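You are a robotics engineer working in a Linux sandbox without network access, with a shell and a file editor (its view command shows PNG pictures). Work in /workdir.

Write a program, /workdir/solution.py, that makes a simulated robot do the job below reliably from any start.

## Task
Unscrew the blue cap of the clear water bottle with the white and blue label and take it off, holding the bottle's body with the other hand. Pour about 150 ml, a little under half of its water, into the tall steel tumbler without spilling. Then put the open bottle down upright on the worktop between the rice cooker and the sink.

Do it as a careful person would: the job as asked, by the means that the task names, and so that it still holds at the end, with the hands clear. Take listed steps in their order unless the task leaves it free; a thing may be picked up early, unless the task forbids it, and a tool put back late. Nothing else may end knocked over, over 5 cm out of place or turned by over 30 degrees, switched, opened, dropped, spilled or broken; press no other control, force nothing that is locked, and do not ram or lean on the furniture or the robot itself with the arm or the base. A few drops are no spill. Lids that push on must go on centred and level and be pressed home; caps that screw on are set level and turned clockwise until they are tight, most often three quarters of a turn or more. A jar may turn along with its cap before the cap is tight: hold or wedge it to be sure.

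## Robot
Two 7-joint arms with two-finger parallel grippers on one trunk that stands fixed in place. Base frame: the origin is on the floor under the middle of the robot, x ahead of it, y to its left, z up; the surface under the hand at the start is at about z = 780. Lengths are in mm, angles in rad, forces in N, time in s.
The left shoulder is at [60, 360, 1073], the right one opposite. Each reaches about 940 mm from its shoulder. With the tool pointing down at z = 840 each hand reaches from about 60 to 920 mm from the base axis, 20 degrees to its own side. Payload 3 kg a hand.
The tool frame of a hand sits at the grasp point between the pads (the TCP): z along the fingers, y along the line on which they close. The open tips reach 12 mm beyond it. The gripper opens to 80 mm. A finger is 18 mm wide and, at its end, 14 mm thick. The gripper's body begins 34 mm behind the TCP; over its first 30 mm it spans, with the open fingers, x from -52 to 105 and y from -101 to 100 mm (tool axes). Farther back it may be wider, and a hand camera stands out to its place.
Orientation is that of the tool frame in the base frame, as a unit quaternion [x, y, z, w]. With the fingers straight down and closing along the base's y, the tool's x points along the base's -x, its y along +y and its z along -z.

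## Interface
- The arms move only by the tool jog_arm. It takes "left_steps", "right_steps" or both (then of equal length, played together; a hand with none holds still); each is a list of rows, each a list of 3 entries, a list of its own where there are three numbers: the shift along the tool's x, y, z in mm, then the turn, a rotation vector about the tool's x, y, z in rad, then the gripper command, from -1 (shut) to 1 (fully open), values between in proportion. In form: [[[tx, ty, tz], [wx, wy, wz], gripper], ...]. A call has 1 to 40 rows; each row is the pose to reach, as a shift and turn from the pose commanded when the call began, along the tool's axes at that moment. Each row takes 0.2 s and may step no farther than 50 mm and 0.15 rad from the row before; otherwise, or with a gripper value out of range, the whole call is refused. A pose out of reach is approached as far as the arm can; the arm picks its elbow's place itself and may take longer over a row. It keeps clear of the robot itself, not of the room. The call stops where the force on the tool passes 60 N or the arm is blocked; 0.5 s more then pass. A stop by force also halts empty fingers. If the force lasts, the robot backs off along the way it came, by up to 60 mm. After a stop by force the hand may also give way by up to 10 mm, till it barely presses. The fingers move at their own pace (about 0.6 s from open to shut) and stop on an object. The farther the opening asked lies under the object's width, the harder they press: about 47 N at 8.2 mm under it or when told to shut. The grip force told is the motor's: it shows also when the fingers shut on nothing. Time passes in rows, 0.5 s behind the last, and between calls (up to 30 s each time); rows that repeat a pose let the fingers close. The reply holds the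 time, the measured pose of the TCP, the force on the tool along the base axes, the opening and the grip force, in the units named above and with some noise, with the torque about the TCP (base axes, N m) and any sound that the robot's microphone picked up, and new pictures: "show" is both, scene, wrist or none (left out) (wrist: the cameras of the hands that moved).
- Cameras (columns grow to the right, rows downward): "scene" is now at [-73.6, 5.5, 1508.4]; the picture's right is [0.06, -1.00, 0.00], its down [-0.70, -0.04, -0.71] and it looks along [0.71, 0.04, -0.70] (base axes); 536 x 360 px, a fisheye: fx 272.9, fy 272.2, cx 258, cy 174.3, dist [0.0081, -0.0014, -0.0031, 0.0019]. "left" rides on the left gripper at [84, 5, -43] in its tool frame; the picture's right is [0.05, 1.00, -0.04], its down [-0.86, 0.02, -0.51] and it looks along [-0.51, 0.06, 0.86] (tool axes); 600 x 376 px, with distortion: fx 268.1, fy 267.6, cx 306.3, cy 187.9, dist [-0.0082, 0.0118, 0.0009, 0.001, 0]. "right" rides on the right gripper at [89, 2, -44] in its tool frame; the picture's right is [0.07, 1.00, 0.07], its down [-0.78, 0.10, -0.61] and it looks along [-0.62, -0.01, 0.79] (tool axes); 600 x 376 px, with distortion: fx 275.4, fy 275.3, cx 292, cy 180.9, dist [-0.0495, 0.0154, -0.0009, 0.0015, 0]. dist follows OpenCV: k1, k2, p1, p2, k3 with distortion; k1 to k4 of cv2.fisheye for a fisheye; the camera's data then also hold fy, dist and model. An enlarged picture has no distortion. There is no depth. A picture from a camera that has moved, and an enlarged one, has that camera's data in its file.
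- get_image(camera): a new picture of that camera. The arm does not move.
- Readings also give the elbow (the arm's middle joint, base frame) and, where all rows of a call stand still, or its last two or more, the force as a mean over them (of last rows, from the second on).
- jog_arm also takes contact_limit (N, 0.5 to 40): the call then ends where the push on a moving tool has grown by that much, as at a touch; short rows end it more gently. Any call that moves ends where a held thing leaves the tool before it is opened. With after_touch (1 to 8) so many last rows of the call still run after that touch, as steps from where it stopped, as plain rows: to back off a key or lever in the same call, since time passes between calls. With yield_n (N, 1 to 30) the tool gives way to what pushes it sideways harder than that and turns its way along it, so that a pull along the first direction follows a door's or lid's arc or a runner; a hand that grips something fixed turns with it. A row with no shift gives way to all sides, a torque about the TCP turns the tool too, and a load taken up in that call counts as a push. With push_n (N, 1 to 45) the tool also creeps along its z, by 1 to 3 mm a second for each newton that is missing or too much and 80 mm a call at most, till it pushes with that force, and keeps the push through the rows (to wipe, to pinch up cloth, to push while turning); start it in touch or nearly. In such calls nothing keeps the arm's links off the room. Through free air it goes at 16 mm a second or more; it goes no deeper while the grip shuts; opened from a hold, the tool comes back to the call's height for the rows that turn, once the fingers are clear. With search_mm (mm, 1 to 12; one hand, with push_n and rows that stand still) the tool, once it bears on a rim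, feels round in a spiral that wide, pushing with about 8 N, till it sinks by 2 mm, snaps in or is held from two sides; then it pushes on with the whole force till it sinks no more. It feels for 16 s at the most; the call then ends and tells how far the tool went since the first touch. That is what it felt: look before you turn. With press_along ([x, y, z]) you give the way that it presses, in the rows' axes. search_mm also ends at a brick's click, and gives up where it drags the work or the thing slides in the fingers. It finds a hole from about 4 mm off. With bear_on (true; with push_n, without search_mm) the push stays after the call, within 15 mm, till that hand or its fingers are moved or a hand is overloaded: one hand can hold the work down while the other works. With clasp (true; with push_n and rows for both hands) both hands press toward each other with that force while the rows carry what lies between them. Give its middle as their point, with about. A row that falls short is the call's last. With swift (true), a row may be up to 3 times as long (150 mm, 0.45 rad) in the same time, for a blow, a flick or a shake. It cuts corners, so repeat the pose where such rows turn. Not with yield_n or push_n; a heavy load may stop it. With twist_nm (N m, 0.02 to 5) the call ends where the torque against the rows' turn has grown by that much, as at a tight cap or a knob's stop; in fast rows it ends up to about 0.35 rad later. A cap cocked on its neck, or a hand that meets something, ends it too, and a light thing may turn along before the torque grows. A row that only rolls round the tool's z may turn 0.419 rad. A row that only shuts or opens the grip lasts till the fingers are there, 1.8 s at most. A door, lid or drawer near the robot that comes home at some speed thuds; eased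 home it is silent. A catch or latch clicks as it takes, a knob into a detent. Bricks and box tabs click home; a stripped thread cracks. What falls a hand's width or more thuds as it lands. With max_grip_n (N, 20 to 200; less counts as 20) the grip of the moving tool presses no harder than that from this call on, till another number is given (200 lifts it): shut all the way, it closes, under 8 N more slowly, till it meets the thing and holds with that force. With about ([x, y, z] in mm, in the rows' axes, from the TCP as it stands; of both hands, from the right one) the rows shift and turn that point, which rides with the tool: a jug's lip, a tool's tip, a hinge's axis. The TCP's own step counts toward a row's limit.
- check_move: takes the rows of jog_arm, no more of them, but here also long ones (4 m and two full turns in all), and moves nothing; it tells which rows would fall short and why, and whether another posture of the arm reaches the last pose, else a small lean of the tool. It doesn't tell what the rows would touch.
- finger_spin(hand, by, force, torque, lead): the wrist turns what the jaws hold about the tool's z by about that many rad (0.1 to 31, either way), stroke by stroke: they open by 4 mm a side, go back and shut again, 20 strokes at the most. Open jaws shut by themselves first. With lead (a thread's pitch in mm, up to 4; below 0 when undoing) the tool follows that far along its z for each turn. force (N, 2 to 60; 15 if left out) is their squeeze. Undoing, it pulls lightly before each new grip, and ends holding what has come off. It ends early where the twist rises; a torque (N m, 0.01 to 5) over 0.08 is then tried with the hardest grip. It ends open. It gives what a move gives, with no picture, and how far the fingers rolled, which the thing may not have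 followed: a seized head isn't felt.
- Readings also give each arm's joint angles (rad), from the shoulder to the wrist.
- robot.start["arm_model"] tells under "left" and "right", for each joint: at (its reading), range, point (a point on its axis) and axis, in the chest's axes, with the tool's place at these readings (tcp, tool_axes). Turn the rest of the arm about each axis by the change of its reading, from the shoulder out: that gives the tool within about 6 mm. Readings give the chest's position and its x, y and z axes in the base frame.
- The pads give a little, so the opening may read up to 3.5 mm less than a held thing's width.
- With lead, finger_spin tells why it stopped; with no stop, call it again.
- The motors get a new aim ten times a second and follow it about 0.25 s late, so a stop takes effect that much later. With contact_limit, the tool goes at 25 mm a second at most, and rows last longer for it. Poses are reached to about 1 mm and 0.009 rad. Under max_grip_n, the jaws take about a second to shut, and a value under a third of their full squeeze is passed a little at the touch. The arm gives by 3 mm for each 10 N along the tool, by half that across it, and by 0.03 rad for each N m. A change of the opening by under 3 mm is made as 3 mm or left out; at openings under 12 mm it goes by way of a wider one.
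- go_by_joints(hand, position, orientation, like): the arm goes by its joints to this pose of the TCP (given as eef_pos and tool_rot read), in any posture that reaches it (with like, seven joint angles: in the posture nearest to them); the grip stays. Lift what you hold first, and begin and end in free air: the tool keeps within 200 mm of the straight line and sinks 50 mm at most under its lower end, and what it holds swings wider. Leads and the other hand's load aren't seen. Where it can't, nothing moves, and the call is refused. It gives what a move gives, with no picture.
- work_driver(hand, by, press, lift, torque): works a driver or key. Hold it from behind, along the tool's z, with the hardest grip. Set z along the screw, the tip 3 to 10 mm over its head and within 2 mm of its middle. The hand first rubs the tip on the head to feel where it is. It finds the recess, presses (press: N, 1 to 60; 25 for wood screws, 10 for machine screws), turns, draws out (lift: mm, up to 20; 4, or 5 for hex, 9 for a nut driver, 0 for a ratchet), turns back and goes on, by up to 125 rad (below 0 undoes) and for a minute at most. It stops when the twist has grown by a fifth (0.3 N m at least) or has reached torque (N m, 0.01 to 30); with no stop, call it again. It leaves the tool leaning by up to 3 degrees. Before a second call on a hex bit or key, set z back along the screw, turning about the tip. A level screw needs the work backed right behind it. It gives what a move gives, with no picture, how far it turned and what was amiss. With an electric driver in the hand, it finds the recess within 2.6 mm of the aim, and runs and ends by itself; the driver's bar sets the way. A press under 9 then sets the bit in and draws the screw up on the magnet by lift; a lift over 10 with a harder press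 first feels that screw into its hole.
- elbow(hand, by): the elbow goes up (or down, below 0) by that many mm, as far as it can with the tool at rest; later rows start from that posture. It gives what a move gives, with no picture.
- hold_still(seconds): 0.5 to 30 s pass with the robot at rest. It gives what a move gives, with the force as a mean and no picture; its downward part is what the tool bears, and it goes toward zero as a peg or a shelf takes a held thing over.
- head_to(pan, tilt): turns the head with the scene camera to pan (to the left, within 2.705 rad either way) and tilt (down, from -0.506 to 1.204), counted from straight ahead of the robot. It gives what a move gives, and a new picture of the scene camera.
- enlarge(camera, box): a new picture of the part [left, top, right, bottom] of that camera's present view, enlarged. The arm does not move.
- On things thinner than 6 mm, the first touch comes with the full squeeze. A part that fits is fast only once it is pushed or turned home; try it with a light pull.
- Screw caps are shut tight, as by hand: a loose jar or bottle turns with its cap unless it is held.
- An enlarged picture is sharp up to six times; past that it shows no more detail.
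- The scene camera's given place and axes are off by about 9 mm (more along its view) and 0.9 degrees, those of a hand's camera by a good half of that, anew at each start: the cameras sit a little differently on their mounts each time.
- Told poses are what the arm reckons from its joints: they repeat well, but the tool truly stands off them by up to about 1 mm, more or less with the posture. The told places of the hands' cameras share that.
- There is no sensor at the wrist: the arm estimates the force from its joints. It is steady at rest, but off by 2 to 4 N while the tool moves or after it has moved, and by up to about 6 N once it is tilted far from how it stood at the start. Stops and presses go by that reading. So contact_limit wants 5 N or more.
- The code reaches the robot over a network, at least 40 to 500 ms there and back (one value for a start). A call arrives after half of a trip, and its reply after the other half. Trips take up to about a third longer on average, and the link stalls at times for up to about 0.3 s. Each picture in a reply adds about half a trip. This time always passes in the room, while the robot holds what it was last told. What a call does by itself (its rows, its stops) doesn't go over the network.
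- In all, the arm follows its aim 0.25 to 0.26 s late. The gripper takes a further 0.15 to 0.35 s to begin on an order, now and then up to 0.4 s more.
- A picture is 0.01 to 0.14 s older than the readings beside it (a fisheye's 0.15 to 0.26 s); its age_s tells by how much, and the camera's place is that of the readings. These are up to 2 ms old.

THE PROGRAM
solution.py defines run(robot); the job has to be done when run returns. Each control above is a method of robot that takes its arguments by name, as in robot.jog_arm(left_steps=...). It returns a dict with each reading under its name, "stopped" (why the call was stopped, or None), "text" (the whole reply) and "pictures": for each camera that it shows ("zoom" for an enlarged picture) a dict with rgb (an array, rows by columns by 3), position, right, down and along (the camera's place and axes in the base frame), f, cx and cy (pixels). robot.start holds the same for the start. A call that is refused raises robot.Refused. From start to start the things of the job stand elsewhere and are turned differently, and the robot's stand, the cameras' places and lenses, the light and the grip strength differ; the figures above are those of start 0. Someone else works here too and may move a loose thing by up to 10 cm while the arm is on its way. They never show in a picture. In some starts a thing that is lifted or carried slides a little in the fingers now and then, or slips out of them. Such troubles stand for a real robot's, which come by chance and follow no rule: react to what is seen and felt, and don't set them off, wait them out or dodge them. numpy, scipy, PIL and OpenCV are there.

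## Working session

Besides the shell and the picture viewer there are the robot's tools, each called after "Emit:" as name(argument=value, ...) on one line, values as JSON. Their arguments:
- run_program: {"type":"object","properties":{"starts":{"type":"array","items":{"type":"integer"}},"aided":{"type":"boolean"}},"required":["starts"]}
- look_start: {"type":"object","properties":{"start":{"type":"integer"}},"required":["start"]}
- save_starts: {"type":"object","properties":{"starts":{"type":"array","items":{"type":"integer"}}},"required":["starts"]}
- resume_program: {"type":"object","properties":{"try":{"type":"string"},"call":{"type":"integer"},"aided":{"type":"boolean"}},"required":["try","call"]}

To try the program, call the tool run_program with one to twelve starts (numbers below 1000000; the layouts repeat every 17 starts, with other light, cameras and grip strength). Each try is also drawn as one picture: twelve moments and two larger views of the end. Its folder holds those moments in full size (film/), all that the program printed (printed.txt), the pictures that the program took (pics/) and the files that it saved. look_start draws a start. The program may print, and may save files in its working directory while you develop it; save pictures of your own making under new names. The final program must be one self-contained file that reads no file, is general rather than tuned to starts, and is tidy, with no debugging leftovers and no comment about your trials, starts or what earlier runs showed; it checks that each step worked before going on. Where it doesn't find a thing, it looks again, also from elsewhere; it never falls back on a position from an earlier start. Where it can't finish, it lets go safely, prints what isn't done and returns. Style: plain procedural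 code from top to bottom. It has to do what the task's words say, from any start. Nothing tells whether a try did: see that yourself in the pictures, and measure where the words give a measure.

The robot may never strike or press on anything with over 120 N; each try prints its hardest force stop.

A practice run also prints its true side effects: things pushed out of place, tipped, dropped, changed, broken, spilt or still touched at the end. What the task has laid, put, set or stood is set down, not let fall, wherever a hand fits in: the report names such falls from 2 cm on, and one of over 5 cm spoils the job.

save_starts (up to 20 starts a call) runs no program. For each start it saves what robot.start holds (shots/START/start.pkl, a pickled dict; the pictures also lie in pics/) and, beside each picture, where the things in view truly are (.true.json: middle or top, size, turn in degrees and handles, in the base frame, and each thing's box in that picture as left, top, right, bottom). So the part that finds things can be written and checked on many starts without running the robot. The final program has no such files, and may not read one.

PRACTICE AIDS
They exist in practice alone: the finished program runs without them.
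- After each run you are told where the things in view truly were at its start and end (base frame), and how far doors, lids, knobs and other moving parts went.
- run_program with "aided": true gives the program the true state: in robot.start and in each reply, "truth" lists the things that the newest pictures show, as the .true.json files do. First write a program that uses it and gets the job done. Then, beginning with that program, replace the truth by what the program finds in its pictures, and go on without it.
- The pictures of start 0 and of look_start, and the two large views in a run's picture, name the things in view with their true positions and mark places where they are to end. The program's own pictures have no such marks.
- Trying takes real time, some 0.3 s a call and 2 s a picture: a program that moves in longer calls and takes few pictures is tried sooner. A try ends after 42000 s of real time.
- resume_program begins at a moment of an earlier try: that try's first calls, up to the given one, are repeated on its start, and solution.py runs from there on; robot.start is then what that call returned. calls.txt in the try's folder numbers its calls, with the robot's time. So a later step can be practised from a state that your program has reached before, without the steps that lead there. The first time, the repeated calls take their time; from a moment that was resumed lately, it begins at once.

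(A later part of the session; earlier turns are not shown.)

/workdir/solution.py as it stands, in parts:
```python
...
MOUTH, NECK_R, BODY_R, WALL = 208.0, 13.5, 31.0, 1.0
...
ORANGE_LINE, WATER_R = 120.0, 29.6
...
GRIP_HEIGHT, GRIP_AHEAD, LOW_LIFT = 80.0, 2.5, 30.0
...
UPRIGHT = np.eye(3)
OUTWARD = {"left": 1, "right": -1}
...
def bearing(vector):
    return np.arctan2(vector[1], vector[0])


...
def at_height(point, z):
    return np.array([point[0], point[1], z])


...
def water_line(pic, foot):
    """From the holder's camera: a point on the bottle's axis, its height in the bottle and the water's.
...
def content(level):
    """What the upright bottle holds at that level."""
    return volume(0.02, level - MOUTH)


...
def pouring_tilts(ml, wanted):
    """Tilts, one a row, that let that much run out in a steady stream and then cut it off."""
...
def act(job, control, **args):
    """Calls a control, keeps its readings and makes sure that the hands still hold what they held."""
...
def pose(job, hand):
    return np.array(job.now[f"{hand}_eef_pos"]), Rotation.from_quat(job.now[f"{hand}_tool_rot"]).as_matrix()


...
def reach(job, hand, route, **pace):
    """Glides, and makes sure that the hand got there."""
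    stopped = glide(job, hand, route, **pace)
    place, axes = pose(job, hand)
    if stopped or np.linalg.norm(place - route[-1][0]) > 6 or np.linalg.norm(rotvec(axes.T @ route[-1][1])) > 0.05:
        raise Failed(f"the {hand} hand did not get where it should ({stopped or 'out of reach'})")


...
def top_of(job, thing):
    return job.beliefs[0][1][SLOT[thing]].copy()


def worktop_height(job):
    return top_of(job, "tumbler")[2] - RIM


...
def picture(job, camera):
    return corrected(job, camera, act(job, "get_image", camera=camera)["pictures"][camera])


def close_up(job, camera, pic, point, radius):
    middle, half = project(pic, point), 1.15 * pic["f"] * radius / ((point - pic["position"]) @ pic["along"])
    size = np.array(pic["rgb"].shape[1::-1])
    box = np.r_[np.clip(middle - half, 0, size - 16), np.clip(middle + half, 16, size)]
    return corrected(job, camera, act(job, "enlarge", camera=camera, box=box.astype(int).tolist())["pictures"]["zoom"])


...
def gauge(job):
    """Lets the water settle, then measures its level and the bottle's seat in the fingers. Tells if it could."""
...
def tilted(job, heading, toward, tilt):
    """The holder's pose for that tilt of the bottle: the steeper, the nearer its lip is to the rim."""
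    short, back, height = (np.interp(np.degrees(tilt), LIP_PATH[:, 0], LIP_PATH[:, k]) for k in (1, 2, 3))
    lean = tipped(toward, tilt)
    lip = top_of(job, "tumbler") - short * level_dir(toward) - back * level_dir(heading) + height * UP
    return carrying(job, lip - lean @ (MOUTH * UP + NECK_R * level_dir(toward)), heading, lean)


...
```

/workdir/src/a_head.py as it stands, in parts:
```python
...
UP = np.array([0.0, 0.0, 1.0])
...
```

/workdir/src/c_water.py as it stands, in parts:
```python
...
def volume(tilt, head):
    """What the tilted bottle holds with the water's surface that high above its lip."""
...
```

View /workdir/pics/dropmap.png

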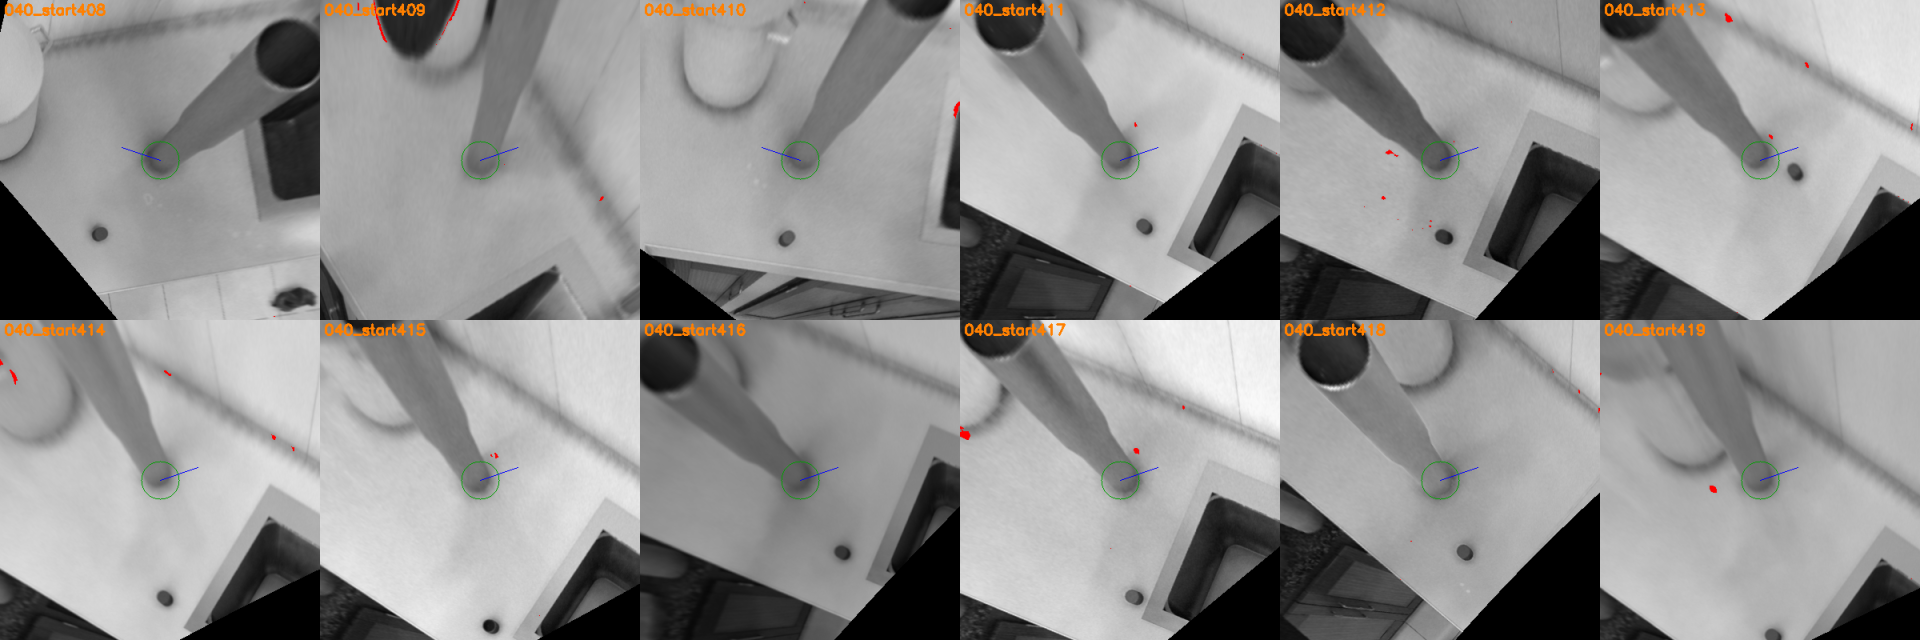

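```bash
cd /workdir && cat dev/drops.py | head -60; ls runs/040_start408/pics | grep png | tr '\n' ' '; sed -n 58,113p runs/040_start408/calls.txt | tr '\n' ';'
```

```text
import sys,glob,json,cv2,numpy as np,importlib.util
sp=importlib.util.spec_from_file_location('S','/workdir/keep/sol_final_030.py'); S=importlib.util.module_from_spec(sp); sp.loader.exec_module(S)
def load(f):
    p=json.load(open(f[:-4]+'.json')); p={k:(np.array(v) if isinstance(v,list) else v) for k,v in p.items()}; p['rgb']=cv2.imread(f)[...,::-1]; p['n']=int(f.split('/')[-1][:3]); p['cam']=f.split('_')[-1][:-4]; return p
tiles=[]
for run in sys.argv[1:]:
  for d in sorted(glob.glob(f'/workdir/runs/{run}_*')):
    st=int(d.split('start')[-1]); helper='left' if st%17 in (0,2) else 'right'; holder='right' if helper=='left' else 'left'
    P=[load(f) for f in sorted(glob.glob(d+'/pics/[0-9][0-9][0-9]_*.png')) if f.endswith(('_left.png','_right.png'))]
    hi=[p for p in P if p['cam']==holder and 1120<p['position'][2]<1200 and -0.7<p['along'][2]<-0.4 and p['n']>70]
    pairs=[(a,b) for a,b in zip(hi,hi[1:]) if np.linalg.norm(a['position']-b['position'])<4 and b['n']-a['n']>6]
    if not pairs: print(d,'none'); continue
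    a,b=pairs[0]
    H=[p for p in P if p['cam']==helper]
    h0=[p for p in H if p['n']<b['n']][-1]; h1=[p for p in H if p['n']>b['n']][0]
    if np.linalg.norm(h0['position']-h1['position'])>1: print(d,'moved'); continue
    z=h0['position'][2]
    wt=b['position'][2]-372
    c=S.spot(h1,'tumbler',np.array([800,100,wt+190.]),900)
    c=S.spot(h1,'tumbler',min(c,key=lambda q:abs(S.apart(q,b['position'])-290)),40)[0]
    heading=S.bearing(b['along'])
    g=S.grid(np.arange(400,-400,-2),np.arange(400,-400,-2),[0])@S.turn(S.UP*heading).T+S.at_height(c,wt)
    def hp(p):
        l=p['rgb'].astype(np.float32).mean(2); l=cv2.GaussianBlur(l,(0,0),0.7); return l/cv2.medianBlur(l.astype(np.uint8),15).clip(20)
    dd=np.minimum(hp(h1),1)-np.minimum(cv2.erode(hp(h0),np.ones((3,3))),1)
    uv=S.project(h1,g)
    v=np.nan_to_num(S.sample(dd,uv)).reshape(400,400); base=np.nan_to_num(S.sample(h1['rgb'].astype(np.float32).mean(2),uv)).reshape(400,400)
    im=np.dstack([base]*3).astype(np.uint8); im[(v<-0.025)&(base>130)]=(0,0,255)
    cv2.circle(im,(200,200),24,(0,160,0),1); cv2.line(im,(200,200),(int(200+50*np.sin(1.25)*(1 if holder=='left' else -1)),int(200-50*np.cos(1.25))),(255,0,0),1)
    cv2.putText(im,d.split('/')[-1],(5,18),0,.6,(0,128,255),2); tiles.append(im)
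while len(tiles)%6: tiles.append(np.zeros_like(tiles[0]))
out=np.vstack([np.hstack(tiles[i:i+6]) for i in range(0,len(tiles),6)])
cv2.imwrite('/workdir/pics/dropmap.png',cv2.resize(out,None,fx=0.8,fy=0.8,interpolation=cv2.INTER_AREA))
000_left.png 000_right.png 000_scene.png 001_scene.png 002_zoom.png 003_scene.png 004_zoom.png 005_zoom.png 006_zoom.png 007_left.png 008_zoom.png 009_left.png 010_zoom.png 011_right.png 013_zoom.png 014_right.png 015_zoom.png 016_scene.png 017_scene.png 018_scene.png 022_right.png 023_zoom.png 024_right.png 025_zoom.png 027_right.png 029_zoom.png 030_right.png 031_zoom.png 033_right.png 034_zoom.png 036_right.png 037_zoom.png 042_left.png 043_zoom.png 044_right.png 045_zoom.png 046_left.png 047_zoom.png 048_right.png 049_zoom.png 052_right.png 053_zoom.png 055_left.png 056_zoom.png 059_right.png 061_right.png 065_right.png 069_right.png 074_left.png 075_zoom.png 078_left.png 079_zoom.png 089_left.png 091_left.png 095_left.png 096_zoom.png 100_right.png 104_right.png 105_left.png 106_zoom.png 107_right.png 109_left.png 110_zoom.png 111_zoom.png 118_right.png 119_left.png 120_zoom.png 124_right.png 129_right.png 133_right.png 134_zoom.png 58 60.9 s jog_arm;59 62.7 s hold_still;60 63.1 s get_image;61 64.8 s jog_arm;62 68.5 s jog_arm;63 71.2 s jog_arm;64 71.6 s get_image;65 72.2 s enlarge;66 74.5 s jog_arm;67 74.9 s get_image;68 75.6 s enlarge;69 77.7 s jog_arm;70 112.4 s finger_spin;71 114.5 s jog_arm;72 116.4 s jog_arm;73 121.7 s jog_arm;74 124.5 s jog_arm;75 126.2 s jog_arm;76 126.6 s get_image;77 128.1 s jog_arm;78 128.5 s get_image;79 130.6 s jog_arm;80 133.1 s jog_arm;81 133.5 s get_image;82 134.2 s enlarge;83 135.9 s jog_arm;84 137.8 s hold_still;85 138.2 s get_image;86 141.3 s jog_arm;87 143.2 s hold_still;88 143.6 s get_image;89 144.6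 s get_image;90 145.3 s enlarge;91 145.9 s get_image;92 149.0 s jog_arm;93 149.4 s get_image;94 150.1 s enlarge;95 150.7 s enlarge;96 153.0 s jog_arm;97 161.7 s jog_arm;98 165.6 s jog_arm;99 167.5 s hold_still;100 167.9 s get_image;101 169.0 s get_image;102 169.6 s enlarge;103 173.6 s jog_arm;104 175.5 s hold_still;105 175.9 s get_image;106 179.1 s jog_arm;107 183.3 s jog_arm;108 188.4 s jog_arm;109 188.8 s get_image;110 191.7 s jog_arm;111 193.7 s jog_arm;112 194.1 s get_image;113 194.7 s enlarge;
```

```bash
cd /workdir && ls runs/040_start410/pics | grep left.png | tr '\n' ' '; python3 - <<'E'
import cv2,numpy as np,glob
def g(f): 
    im=cv2.imread(f).astype(np.float32); m=np.median(im); return cv2.resize(np.clip((im-m)*2.5+128,0,255).astype(np.uint8),None,fx=1.5,fy=1.5,interpolation=cv2.INTER_CUBIC)
a=sorted(glob.glob('runs/040_start408/pics/*_left.png')); b=sorted(glob.glob('runs/040_start410/pics/*_left.png'))
print(a[-2:],b[-2:])
cv2.imwrite('pics/m.png',np.vstack([np.hstack([g(a[-2]),g(a[-1])]),np.hstack([g(b[-2]),g(b[-1])])]))
E
```

```text
000_left.png 005_left.png 007_left.png 038_left.png 043_left.png 052_left.png 070_left.png 074_left.png 085_left.png 088_left.png 091_left.png 101_left.png 106_left.png 115_left.png ['runs/040_start408/pics/109_left.png', 'runs/040_start408/pics/119_left.png'] ['runs/040_start410/pics/106_left.png', 'runs/040_start410/pics/115_left.png']
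```

View /workdir/pics/m.png

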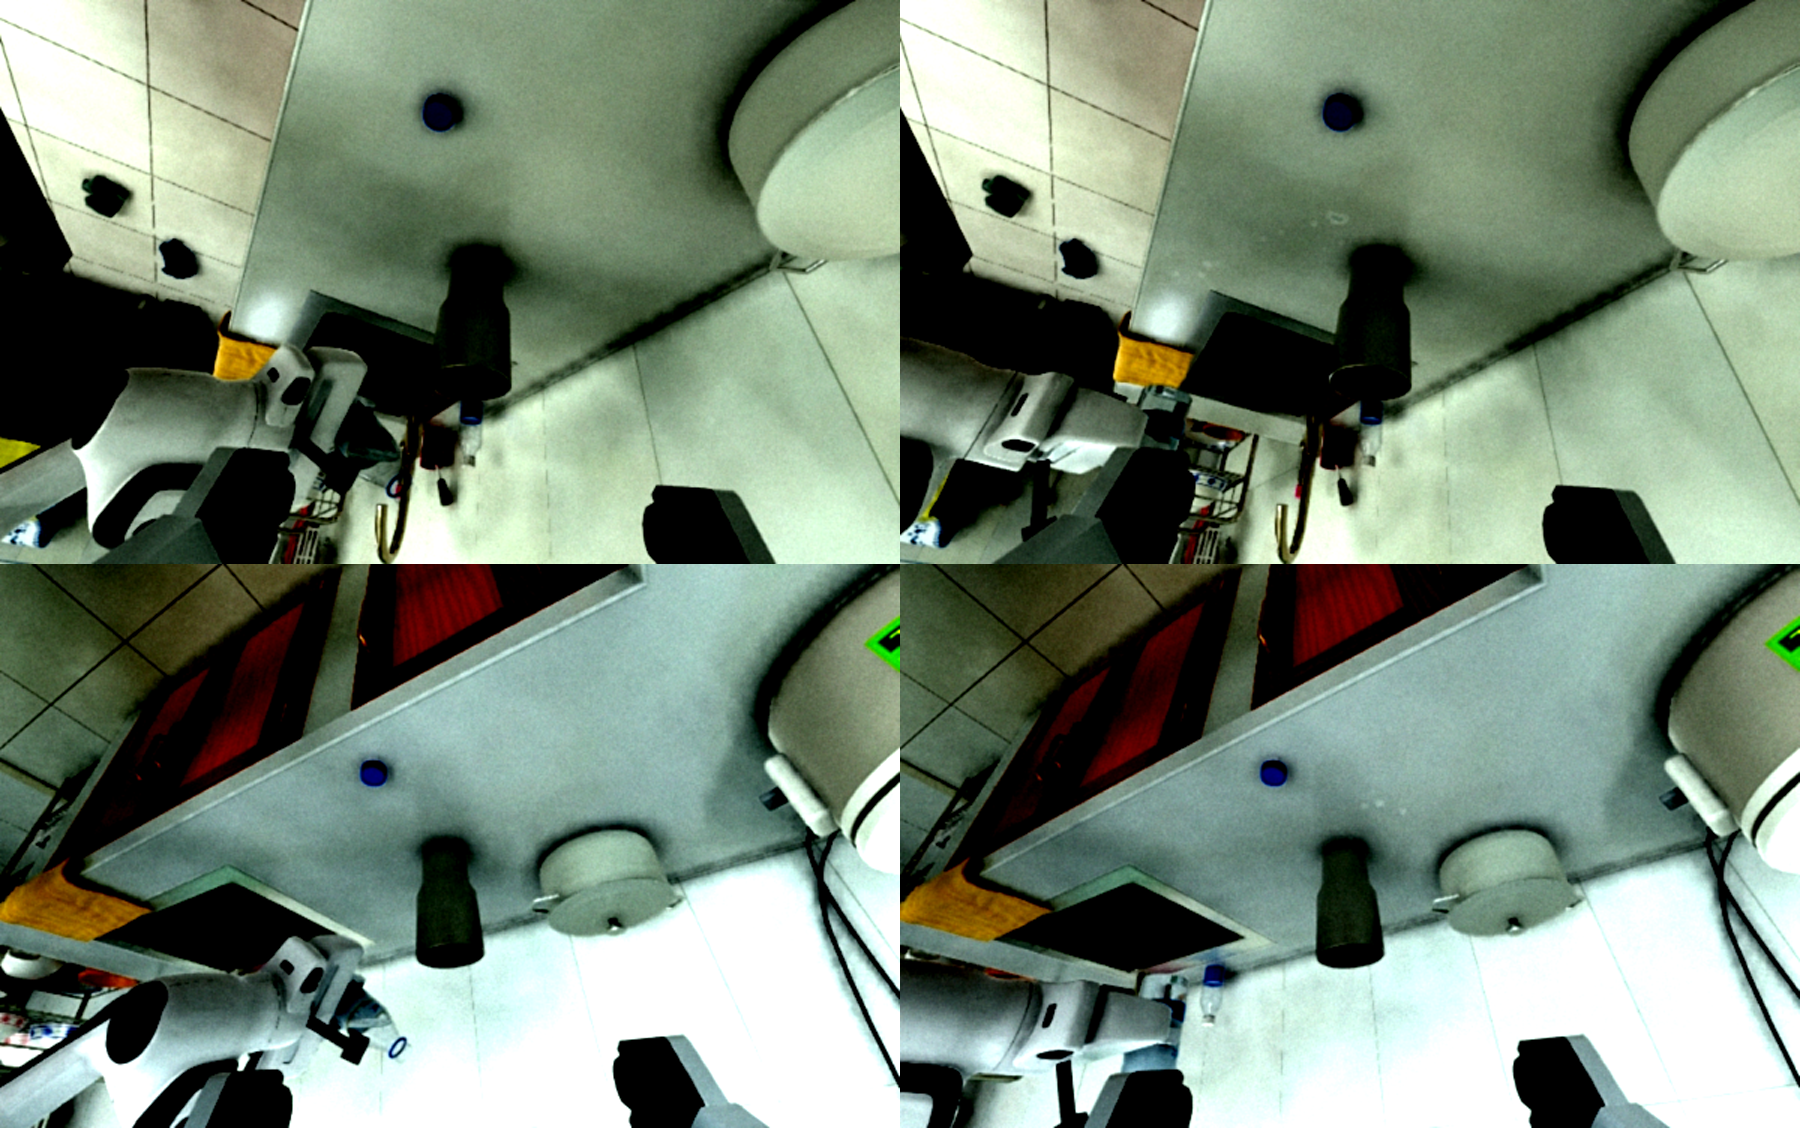

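```bash
cd /workdir && ls dev keep *.md *.txt 2>/dev/null; ls runs | cut -c1-3 | uniq -c | tr '\n' ';'; grep -il "spil" runs/*/printed.txt runs/*/calls.txt | head; cat dev/build.py; grep -n "DEV" src/*.py | cut -c1-200
```

```text
dev:
build.py
calib.py
calib2.py
collect.py
common.py
devtail.py
drops.py
ed.py
ends.py
exp1.py
exp2.py
exp3.py
exp_cling.py
exp_free.py
f1.txt
faults.py
flow.py
gaps.py
geo.py
kin.py
lev0.py
lg.py
lib0.py
mkfault.py
mkfree.sh
mock.py
mont.py
ortho.py
pol.py
prof.py
reach1.py
reach2.py
rel.py
relstat.py
st.py
t_coarse.py
t_room.py
t_water.py
widths.py

keep:
006_start0
007_start0
010_start105
cling
gauge
r015
sol_dry_010.py
sol_final_026.py
sol_final_030.py
sol_final_032.py
sol_final_040.py
sol_wet_013.py
sol_wet_015.py
sol_wet_016.py
src_010
src_015
src_016
src_026
src_030
src_040
      1 003;      1 004;      1 005;      1 006;      1 007;      2 010;      1 011;      8 012;      3 013;      1 014;     12 015;      1 016;      1 017;     12 018;      1 019;      1 020;      1 021;      1 022;      1 023;      1 024;      1 025;     12 026;     12 027;     12 028;     12 029;     12 030;     12 031;     12 032;      1 033;      1 034;      1 035;      1 036;      1 037;      1 038;      1 039;     12 040;import sys,re
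mode=sys.argv[1]
s=''.join(open(f'/workdir/src/{n}.py').read() for n in 'a_head b_vision c_water d_arms e_look f_job'.split())
if mode=='final': s=''.join(l for l in s.splitlines(True) if not l.rstrip().endswith('# DEV'))
else: s+=open('/workdir/dev/devtail.py').read()+f'\nDRY = {mode=="dry"}\n'
s=re.sub(r'\n{4,}','\n\n\n',s)
open('/workdir/solution.py','w').write(s)
print(len(s.splitlines()),'lines')
src/c_water.py:39:    print("   water_line", (line - foot).round(1), round(line_score, 3), (water - foot).round(1), round(water_score, 3))  # DEV
src/c_water.py:44:    print("   depth", depths[shine.argmax()], shine.max().round(3), np.sort(shine[np.abs(depths - depths[shine.argmax()]) > 4])[-1].round(3))  # DEV
src/d_arms.py:93:    print("   choose", purpose, options[best].round(2), "ease %.2f best %.2f" % (ease[best], ease.max()))  # DEV
src/d_arms.py:94:    job.log.append((purpose, ease[best], options[best]))  # DEV
src/e_look.py:68:        report(job, camera, thing, guess, top)  # DEV
src/e_look.py:71:            report(job, "   ->", thing, guess, top_of(job, thing))  # DEV
src/e_look.py:73:    print("   look", camera, thing, "not seen")  # DEV
src/f_job.py:12:                           log=[],  # DEV
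src/f_job.py:28:    print("   between", [(job.edge[0] + job.edge[1][:, 1] * y).round() for y in job.between])  # DEV
src/f_job.py:79:    print("   swing_in", options[best], ease[best].round(2), ease.max().round(2), grasps[best].round(2))  # DEV
src/f_job.py:80:    job.log.append(("swing", ease[best], options[best]))  # DEV
src/f_job.py:136:    print("   held", job.foot.round(1), "squint", job.squint.round(1), "level %.1f ml %.0f" % (job.level, job.full))  # DEV
src/f_job.py:152:            print("   gauge", job.foot.round(1), "seat", np.degrees(rotvec(job.seat)).round(1), "level %.1f poured %.0f" % (job.level, poured(job)))  # DEV
src/f_job.py:209:    print("   aside", seen is not None, round(aside, 1))  # DEV
src/f_job.py:404:        print("   cling", before.sum(), (before & after).sum() / (before | after).sum())  # DEV
src/f_job.py:426:    print("   tilts", np.degrees(tilts).round(1).tolist(), "caution", caution, "extra", job.extra_tilt)  # DEV
src/f_job.py:427:    if DRY: job.full += 150; tilts = np.radians([52, 52])  # DEV
```

```bash
cd /workdir && cat dev/mkfree.sh; cat dev/exp_free.py; cat dev/devtail.py; head -70 dev/exp3.py; head -50 dev/exp2.py
```

```text
#!/bin/bash
cd /workdir; cat src/{a_head,b_vision,c_water,d_arms,e_look,f_job}.py dev/exp_free.py - > solution.py; python3 -m py_compile solution.py

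np.set_printoptions(precision=1, suppress=True, linewidth=220)
H = 'left'
def show(job, tag):
    r = act(job, 'get_image', camera=H)
    t = [t for t in r.get('truth', []) if t['name'] == 'water bottle']
    p, R = pose(job, H)
    if not t: print('  ', tag, 'no truth'); return None
    t = t[0]
    print('   %-12s' % tag, t['centre'], 'tilt', t.get('tilt'), 'yaw', t.get('yaw'), 'in tool', (np.array(t['centre']) - p) @ R, 'hand', (p - job.p0) @ job.R0, 'F', np.array(job.now[H + '_contact_force']) @ job.R0, 'w', job.now[H + '_grip_width'], flush=True)
    return np.array(t['centre'])
def go(job, tag, up=0, side=0, fwd=0, rot=(0, 0, 0), step=3, **k):
    s = glide(job, H, [(job.p0 + job.R0 @ [up, side, fwd], job.R0 @ turn(rot))], step=step, swing=0.05, **k)
    if s: print('      stopped', s[:80])
    return show(job, tag)
def stuck(job):
    a = go(job, 'home'); b = go(job, 'test up', up=8); go(job, 'home')
    print('STUCK' if b[2] - a[2] > 1.5 else 'FREE')
    return b[2] - a[2] > 1.5
def run(robot):
    job = SimpleNamespace(robot=robot, now=dict(robot.start), grip={'left': -1, 'right': 1}, held={}, holder=H)
    job.p0, job.R0 = pose(job, H)
    show(job, 'start')
    trial(job)


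np.set_printoptions(precision=2, suppress=True, linewidth=220)
TRUTH = {}
def report(job, camera, thing, guess, top):
    name = "steel tumbler" if thing == "tumbler" else "water bottle"
    t = TRUTH.get(name)
    ref = np.zeros(3) if t is None else np.array(t["centre"]) + UP * (95 if thing == "tumbler" else 108)
    if thing == "cap" and "water bottle cap" in TRUTH: ref = np.array(TRUTH["water bottle cap"]["centre"]) + 8 * UP
    sd = np.sqrt(np.diag(job.beliefs[0][2]))[SLOT[thing]]
    if camera.startswith(" "): print("         -> err", (top - ref).round(1), "sd", sd.round(1))
    else: print("   look", camera, thing, "guess", (guess - ref).round(0), "fit", None if top is None else (top - ref).round(1))

class Spy:
    def __init__(self, robot):
        self.robot, self.start, self.Refused, self.n = robot, robot.start, robot.Refused, 0
        self.note(robot.start)
    def note(self, r):
        for t in r.get("truth", []):
            old = TRUTH.get(t["name"])
            TRUTH[t["name"]] = t
            if "centre" in t and (old is None or np.abs(np.array(old["centre"]) - t["centre"]).max() > 0.5 or old.get("tilt") != t.get("tilt")):
                print("      TRUTH", t["name"], t["centre"], "tilt", t.get("tilt"), "yaw", t.get("yaw"))
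    def __getattr__(self, name):
        def f(**a):
            import time
            self.n += 1; t0 = time.time()
            r = getattr(self.robot, name)(**a)
            if name not in ("get_image", "enlarge"):
                h = a.get("hand") or ("right" if "right_steps" in a else "left")
                extra = [l for l in r["text"].split("\n") if not l.startswith(("left_", "right_", "chest", "head pan", "time", "truth", "left joints", "right joints", "taken"))]
                print("#%d %s %s rows %d t=%s real %.0f" % (self.n, name, h, len(a.get(h + "_steps", [])), r.get("time"), time.time() - t0), r.get(h + "_eef_pos"), "q", np.array(r.get(h + "_joint angles")), "F", r.get(h + "_contact_force"), "w", r.get(h + "_grip_width"), r.get(h + "_gripper_force"), extra or "")
            self.note(r)
            return r
        return f
_run = run
MEAS = []
_weigh_in = weigh_in
def weigh_in(job, camera, pic, thing, top):
    import copy
    MEAS.append(dict(camera=camera, thing=thing, top=top, position=pic["position"], axes=camera_axes(pic), slot=job.beliefs[0][1][SLOT[camera]].copy(), truth=copy.deepcopy(TRUTH)))
    _weigh_in(job, camera, pic, thing, top)
def run(robot):
    import pickle
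    import contextlib
    with open("log.txt", "w", buffering=1) as log:
        try:
            with contextlib.redirect_stdout(log): _run(Spy(robot))
        finally: pickle.dump(MEAS, open("meas.pkl", "wb"))
    print("".join(l for l in open("log.txt") if l.startswith(("Done", "Not done", "Trouble"))))
import pickle, os
PROF=np.array([(0,31),(138,31),(148,29.5),(157,25.5),(167,21.3),(176,17.2),(183,13.5),(189,13.5),(190,16.5),(194,16.5),(195,13.5),(208,13.5)])
def lip_height(deg,back,gap):
    th=np.radians(deg); s=np.arange(0,208,1.); r=np.interp(208-s,*PROF.T)-13.5
    x=-back-s*np.sin(th)+r*np.cos(th); z=-s*np.cos(th)-r*np.sin(th)
    dx=np.maximum(-49-x,0); ok=dx<gap
    return (np.sqrt(gap**2-dx[ok]**2)-z[ok]).max() if ok.any() else 0
def pour_pose(u,rim,psi,phi,deg,L=128):
    d=np.array([np.cos(phi),np.sin(phi),0]); ax=np.cross([0,0,1],d)
    T=Rot.from_rotvec(ax*np.radians(deg)).as_matrix(); R=T@side(psi)
    back=np.interp(deg,[0,30,60,70,90],[125,70,20,16,16])
    h=np.interp(deg,[0,30,60],[70,70,50]) if deg<=60 else lip_height(deg,back,np.interp(deg,[60,75],[15,5]))
    lip=np.array([u[0],u[1],rim+h])-d*back
    mouth=lip-T@d*13.5
    return mouth-R[:,0]*L-2*R[:,2],R
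def run(robot):
    init(robot,pickle.load(open('/workdir/shots/0/start.pkl','rb')))
    call(robot,'hold_still',seconds=0.5)
    tz=780; u=np.array([877,-27,970.])
    psi=np.radians(20); phi=np.radians(-50)
    P=lambda d:pour_pose(u,970,psi,phi,d)
    print([round(lip_height(d,16,5),1) for d in (70,75,80,85)])
    glide(robot,'left',[P(d) for d in (64,68,71,73,75)],-1)
    glide(robot,'left',[P(d) for d in np.arange(75.4,86.5,0.4)],-1)
    p,R=pose('left'); print('TILT %.2f'%np.degrees(np.arccos(R[2,0])),NOW['time'])
    for k in range(3):
        zoom(robot,'right',u,60)
        weigh(robot,'left',0,0.5)
    for k in range(3): weigh(robot,'left',0,0.5)
    glide(robot,'left',[P(d) for d in (85,83,80,77,74,71,68,64,60)],-1)
    glide(robot,'left',[P(d) for d in range(55,-1,-5)],-1,show='wrist')
    p,R=pose('left'); zoom(robot,'right',p+R[:,0]*20,150); zoom(robot,'right',u,70); zoom(robot,'right',u-UP*190,250)
import pickle, os
def pour_pose(u,rim,psi,phi,deg,L=128):
    d=np.array([np.cos(phi),np.sin(phi),0]); ax=np.cross([0,0,1],d)
    T=Rot.from_rotvec(ax*np.radians(deg)).as_matrix(); R=T@side(psi)
    back=np.interp(deg,[0,30,60,75,90],[125,70,15,10,10]); h=np.interp(deg,[0,30,60,75,90],[70,70,55,35,28])
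    lip=np.array([u[0],u[1],rim+h])-d*back
    mouth=lip-T@d*13
    return mouth-R[:,0]*L-2*R[:,2],R
def look_pose(h,cam_pos,X,psi):
    m=MOUNT[h]; a=X-cam_pos; a/=np.linalg.norm(a)
    r=np.cross(UP,a); r/=np.linalg.norm(r); d=np.cross(a,r)
    C=np.stack([r,d,a],1); M=np.stack([m['right'],m['down'],m['along']],1)
    R=Rot.from_matrix(C@M.T).as_matrix()
    return cam_pos-R@m['position'],R
def run(robot):
    print(os.getcwd())
    init(robot,pickle.load(open('/workdir/shots/0/start.pkl','rb')))
    call(robot,'hold_still',seconds=0.5)
    tz=780; u=np.array([877,-27,970.])
    p,R=pose('right')
    glide(robot,'right',[(p+UP*50,R)],-1,step=15,show='wrist')
    c=np.array([587,-315,tz+15.])
    q7=NOW['right_joint angles'][6]
    glide(robot,'right',[(p+UP*50,R@Rot.from_rotvec([0,0,-q7*s]).as_matrix()) for s in (0.5,1)],-1,turn=0.14)
    D=down(np.radians(0))
    glide(robot,'right',[(np.array([c[0],c[1],p[2]+50]),D),(c+UP*30,D)],-1)
    glide(robot,'right',[(c-UP*8,D)],-1,step=4,contact_limit=6,show='wrist')
    p,R=pose('right')
    glide(robot,'right',[(p,R)],0.4)
    glide(robot,'right',[(p+UP*100,R)],0.4,show='wrist')
    print(truth('water bottle cap'))
    lp=look_pose('right',np.array([700,-250,1130.]),u+UP*20+np.array([-40,30,0]),0)
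    glide(robot,'right',[(p+UP*300,R),lp],1,show='wrist')
    p,R=pose('left')
    psi=np.radians(20); phi=np.radians(-50)
    p0,R0=pour_pose(u,970,psi,phi,0)
    glide(robot,'left',[(p+UP*50,R),p0*[1,1,0]+UP*(p[2]+50)] and [(p+UP*50,R),(p0,R0)],-1,step=20,show='both')
    weigh(robot,'left','upright')
    glide(robot,'left',[pour_pose(u,970,psi,phi,d) for d in range(5,61,5)],-1,show='both')
    call(robot,'get_image',camera='right')
    for d in [66,70,73,76,78,80,82,84,86]:
        r=glide(robot,'left',[pour_pose(u,970,psi,phi,d)],-1,show='none')
        p,R=pose('left'); print('TILT',d,'%.2f'%np.degrees(np.arccos(R[2,0])),r['time'])
        for k in range(2): weigh(robot,'left',d,0.5)
        zoom(robot,'right',p+R[:,0]*50,150)
        call(robot,'get_image',camera='left')
        for k in range(4): weigh(robot,'left',d,1)
        print(truth('water bottle'))
    glide(robot,'left',[pour_pose(u,970,psi,phi,d) for d in range(80,-1,-5)],-1,show='both')
    weigh(robot,'left','upright')
```

```bash
cd /workdir && cat > dev/exp_drop.py <<'E'

np.set_printoptions(precision=1, suppress=True, linewidth=220)
DRY = False
def shot(job, tag, point, radius):
    z = close_up(job, job.helper, job.pic, point, radius)
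    cv2.imwrite(f'x_{tag}.png', np.asarray(z['rgb'])[..., ::-1])
def floor_shot(job, tag):
    shot(job, 'floor_' + tag, job.mid, 230)
def poses(job, tilts):
    return [tilted(job, job.heading, job.toward, t) for t in tilts]
def lip(job):
    p, R = pose(job, job.holder)
    return p + R @ job.foot + R[:, 0] * (MOUTH - 15)
def run(robot):
    job = SimpleNamespace(robot=robot, now=dict(robot.start), beliefs=[(0, np.r_[np.zeros(21), RIM_AT], np.eye(24))], held={}, holder=HOLDER,
                          helper='left' if HOLDER == 'right' else 'right', extra_tilt=0.0, level=125.0, seat=UPRIGHT)
    job.grip = {job.holder: -1, job.helper: 1}
    act(job, 'hold_still', seconds=0.5)
    p, R = pose(job, job.holder)
    job.foot = np.array([-GRIP_HEIGHT, 0, GRIP_AHEAD])
    job.heading = bearing(R[:, 2]); job.toward = job.heading - OUTWARD[job.holder] * 1.25
    print('offset from the planned pose', tilted(job, job.heading, job.toward, 0)[0] - p)
    point, _, level = water_line(picture(job, job.holder), p + R @ job.foot)
    job.level = level or LEVEL
    job.full = content(job.level)
    job.squint = (point - p) @ R - job.foot - [ORANGE_LINE if level else LEVEL, 0, 0]
    print('level', level, job.full, job.squint)
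    job.pic = picture(job, job.helper)
    job.mid = at_height(top_of(job, 'tumbler') * 0.6 + p * 0.4, worktop_height(job))
    floor_shot(job, '0')
    trial(job)
    gauge(job)
    floor_shot(job, '9')
E
cat > dev/mkdrop.sh <<'E'
#!/bin/bash
cd /workdir; cat src/{a_head,b_vision,c_water,d_arms,e_look,f_job}.py dev/exp_drop.py - > solution.py; python3 -m py_compile solution.py
E
chmod +x dev/mkdrop.sh; dev/mkdrop.sh <<'E'
HOLDER, RIM_AT, LEVEL = 'right', [877, -27, 970.], 125
def trial(job):
    h = job.holder
    reach(job, h, poses(job, np.radians([25, 50])), swing=0.1)
    tilts = pouring_tilts(job.full, 148)
    print(np.degrees(tilts))
    reach(job, h, poses(job, np.linspace(np.radians(50), tilts[0] - 0.04, 6)[1:]))
    reach(job, h, poses(job, tilts))
    shot(job, 'lip1', lip(job), 70)
    floor_shot(job, '1')
    shot(job, 'lip2', lip(job), 70)
    reach(job, h, poses(job, np.radians([50])), swing=0.1)
    shot(job, 'lip3', lip(job), 70)
    floor_shot(job, '2')
    reach(job, h, poses(job, np.radians([25, 10, 3, 0])), swing=0.1)
    floor_shot(job, '3')
E
```

```text
(no output)
```

Emit:
resume_program(try="040_start408", call=88)

```text
start 408: the program ran to its end; ended at 173 s after 18 calls; force stops 0; side effects: water is still touched; picture: runs/041_start408/film.png
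truly, at the start (base frame, mm): water bottle middle [740.0, -110.0, 884.0], turned -170.0 degrees; steel tumbler middle [877.0, -27.0, 875.0], turned 21.0 degrees; back worktop top [777.0, 165.0, 780.0], turned -97.0 degrees; water bottle cap middle [740.0, -110.0, 984.0], turned -170.0 degrees
truly, at the end (base frame, mm): water bottle middle [650.0, -148.0, 1093.0], turned -167.0 degrees; steel tumbler middle [877.0, -27.0, 875.0], turned 21.0 degrees; back worktop top [777.0, 165.0, 780.0], turned -97.0 degrees; rice cooker cook lever middle [914.0, 550.0, 879.0], slid to -0.0 (shut 0.0, open 16.0); water bottle cap middle [738.0, 184.0, 788.0], turned 165.0 degrees; rice cooker lid middle [863.0, 709.0, 999.0], turned to -0.0 degrees (shut 0.0, open 95.0)
truly, parts that move: rice cooker cook lever slides from 0 (shut) to 16 (open) mm: -0 at the start, -0 to -0 on the way, -0 at the end; corner cupboard door turns from 0 (shut) to 100 (open) degrees: 0 at the start, 0 to 0 on the way, 0 at the end; rice cooker lid turns from 0 (shut) to 95 (open) degrees: -0 at the start, -0 to -0 on the way, -0 at the end
offset from the planned pose [ 0.4 -1.8 -0.4]
   water_line [ -8.7 -14.  121.6] 0.002 [ -2.2   6.8 134.1] 0.043
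level None 346.5581916308275 [ 9.1 -5.2 -4.5]
[72.2 74.2 76.2 77.7 79.1 79.6 80.  80.5 81.  81.5 82.  82.5 83.  83.4 83.9 84.4 84.9 85.4 85.9 86.4 86.8 87.3 87.8 88.3 88.8 89.3 89.8 90.2 90.2 90.2 90.2 90.2 87.1 84.  80.8 77.7 74.5 71.4 68.2]
   water_line [  2.7  -0.  111.7] 0.267 [ -0.2   0.8 113.1] 0.04
   depth 47.25 0.126 0.062
   gauge [-88.2   2.2   5. ] seat [ 0.   0.  -1.5] level 72.8 poured 148
```

```bash
cd /workdir && ls runs/041_start408; cat > dev/fl.py <<'E'
import sys,cv2,numpy as np,glob
T=[]
for r in sys.argv[1:]:
    d=glob.glob(f'/workdir/runs/{r}_*')[0]
    fs=sorted(glob.glob(d+'/x_floor_*.png'))
    L=lambda f: cv2.GaussianBlur(cv2.imread(f).astype(np.float32).mean(2),(0,0),1.2)
    def hp(l): return l/cv2.medianBlur(l.astype(np.uint8),41).clip(20)
    a=hp(L(fs[0]))
    for f in fs[1:]:
        v=np.clip((hp(L(f))-a)*1200+128,0,255).astype(np.uint8)
        v=cv2.addWeighted(np.dstack([v]*3),0.8,cv2.imread(f),0.2,0); v=cv2.resize(v,(480,480))
        cv2.putText(v,r+f.split('x_floor')[-1][:-4],(5,20),0,.7,(0,0,255),2); T.append(v)
    for f in sorted(glob.glob(d+'/x_lip*.png')):
        v=cv2.resize(cv2.imread(f),(480,480)); cv2.putText(v,r+f.split('x_')[-1][:-4],(5,20),0,.7,(0,0,255),2); T.append(v)
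n=min(4,len(T))
while len(T)%n: T.append(np.zeros_like(T[0]))
cv2.imwrite('/workdir/pics/m.png',np.vstack([np.hstack(T[i:i+n]) for i in range(0,len(T),n)]))
E
python3 dev/fl.py 041
```

```text
calls.txt
film
film.png
pics
printed.txt
solution.py
x_floor_0.png
x_floor_1.png
x_floor_2.png
x_floor_3.png
x_floor_9.png
x_lip1.png
x_lip2.png
x_lip3.png
```

View /workdir/pics/m.png

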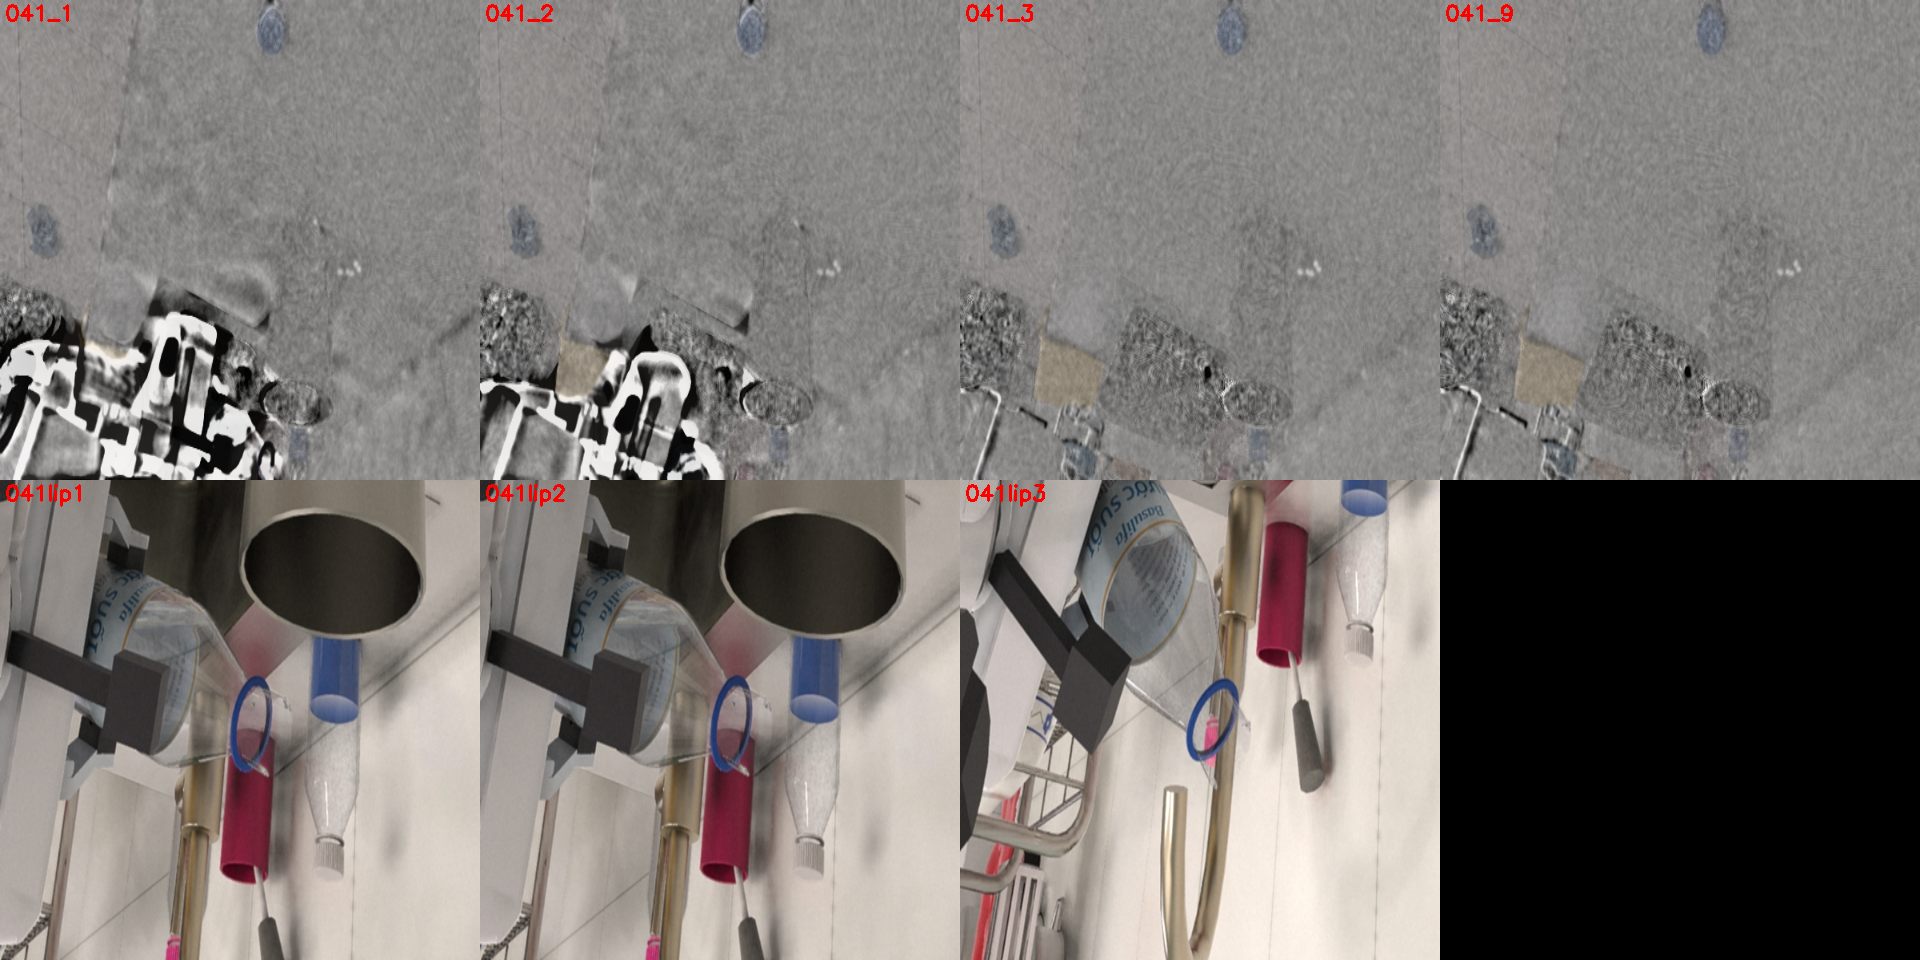

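```bash
cd /workdir; dev/mkdrop.sh <<'E'
HOLDER, RIM_AT, LEVEL = 'right', [877, -27, 970.], 133.3
def trial(job):
    h = job.holder
    job.beliefs[0][1][21:24] += [-110, 0, -20]
    reach(job, h, poses(job, np.radians([0, 25, 50])), swing=0.1)
    first = brentq(lambda tilt: volume(tilt, 0) - job.full, 0.5, 1.7)
    print(np.degrees(first))
    reach(job, h, poses(job, np.linspace(np.radians(50), first - 0.06, 12)[1:]))
    for k, d in enumerate([0, 0.7]):
        reach(job, h, poses(job, first + np.radians([d - 1, d, d, d])))
        shot(job, f'lip{k}', lip(job) - 30 * UP, 70)
        reach(job, h, poses(job, first + np.radians([-1, -2, -3])))
        floor_shot(job, str(k + 1))
    reach(job, h, poses(job, np.radians([50, 25, 10, 3, 0])), swing=0.1)
E
```

```text
(no output)
```

Emit:
resume_program(try="040_start408", call=88)

```text
start 408: the program ran to its end; ended at 170 s after 18 calls; force stops 0; side effects: water is still touched; picture: runs/042_start408/film.png
truly, at the start (base frame, mm): water bottle middle [740.0, -110.0, 884.0], turned -170.0 degrees; steel tumbler middle [877.0, -27.0, 875.0], turned 21.0 degrees; back worktop top [777.0, 165.0, 780.0], turned -97.0 degrees; water bottle cap middle [740.0, -110.0, 984.0], turned -170.0 degrees
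truly, at the end (base frame, mm): water bottle middle [540.0, -147.0, 1073.0], turned -168.0 degrees; steel tumbler middle [877.0, -27.0, 875.0], turned 21.0 degrees; back worktop top [777.0, 165.0, 780.0], turned -97.0 degrees; rice cooker cook lever middle [914.0, 550.0, 879.0], slid to -0.0 (shut 0.0, open 16.0); water bottle cap middle [738.0, 184.0, 788.0], turned 165.0 degrees; rice cooker lid middle [863.0, 709.0, 999.0], turned to -0.0 degrees (shut 0.0, open 95.0)
truly, parts that move: rice cooker cook lever slides from 0 (shut) to 16 (open) mm: -0 at the start, -0 to -0 on the way, -0 at the end; rice cooker lid turns from 0 (shut) to 95 (open) degrees: -0 at the start, -0 to -0 on the way, -0 at the end
offset from the planned pose [ 0.1 -1.4 -0.6]
   water_line [-14.9  -9.6 125.2] 0.004 [ -2.4   7.1 134.1] 0.042
level None 370.02490541283237 [ 0.8 -5.2 -4.8]
76.54897996777909
   water_line [ 13.5  -1.4 118.8] 0.002 [ -0.3   0.5 132.9] 0.038
   gauge [-80.4   0.2   2.6] seat [ 0.   0.  -0.1] level 133.3 poured 0
```

```bash
cd /workdir; python3 dev/fl.py 042
```

```text
(no output)
```

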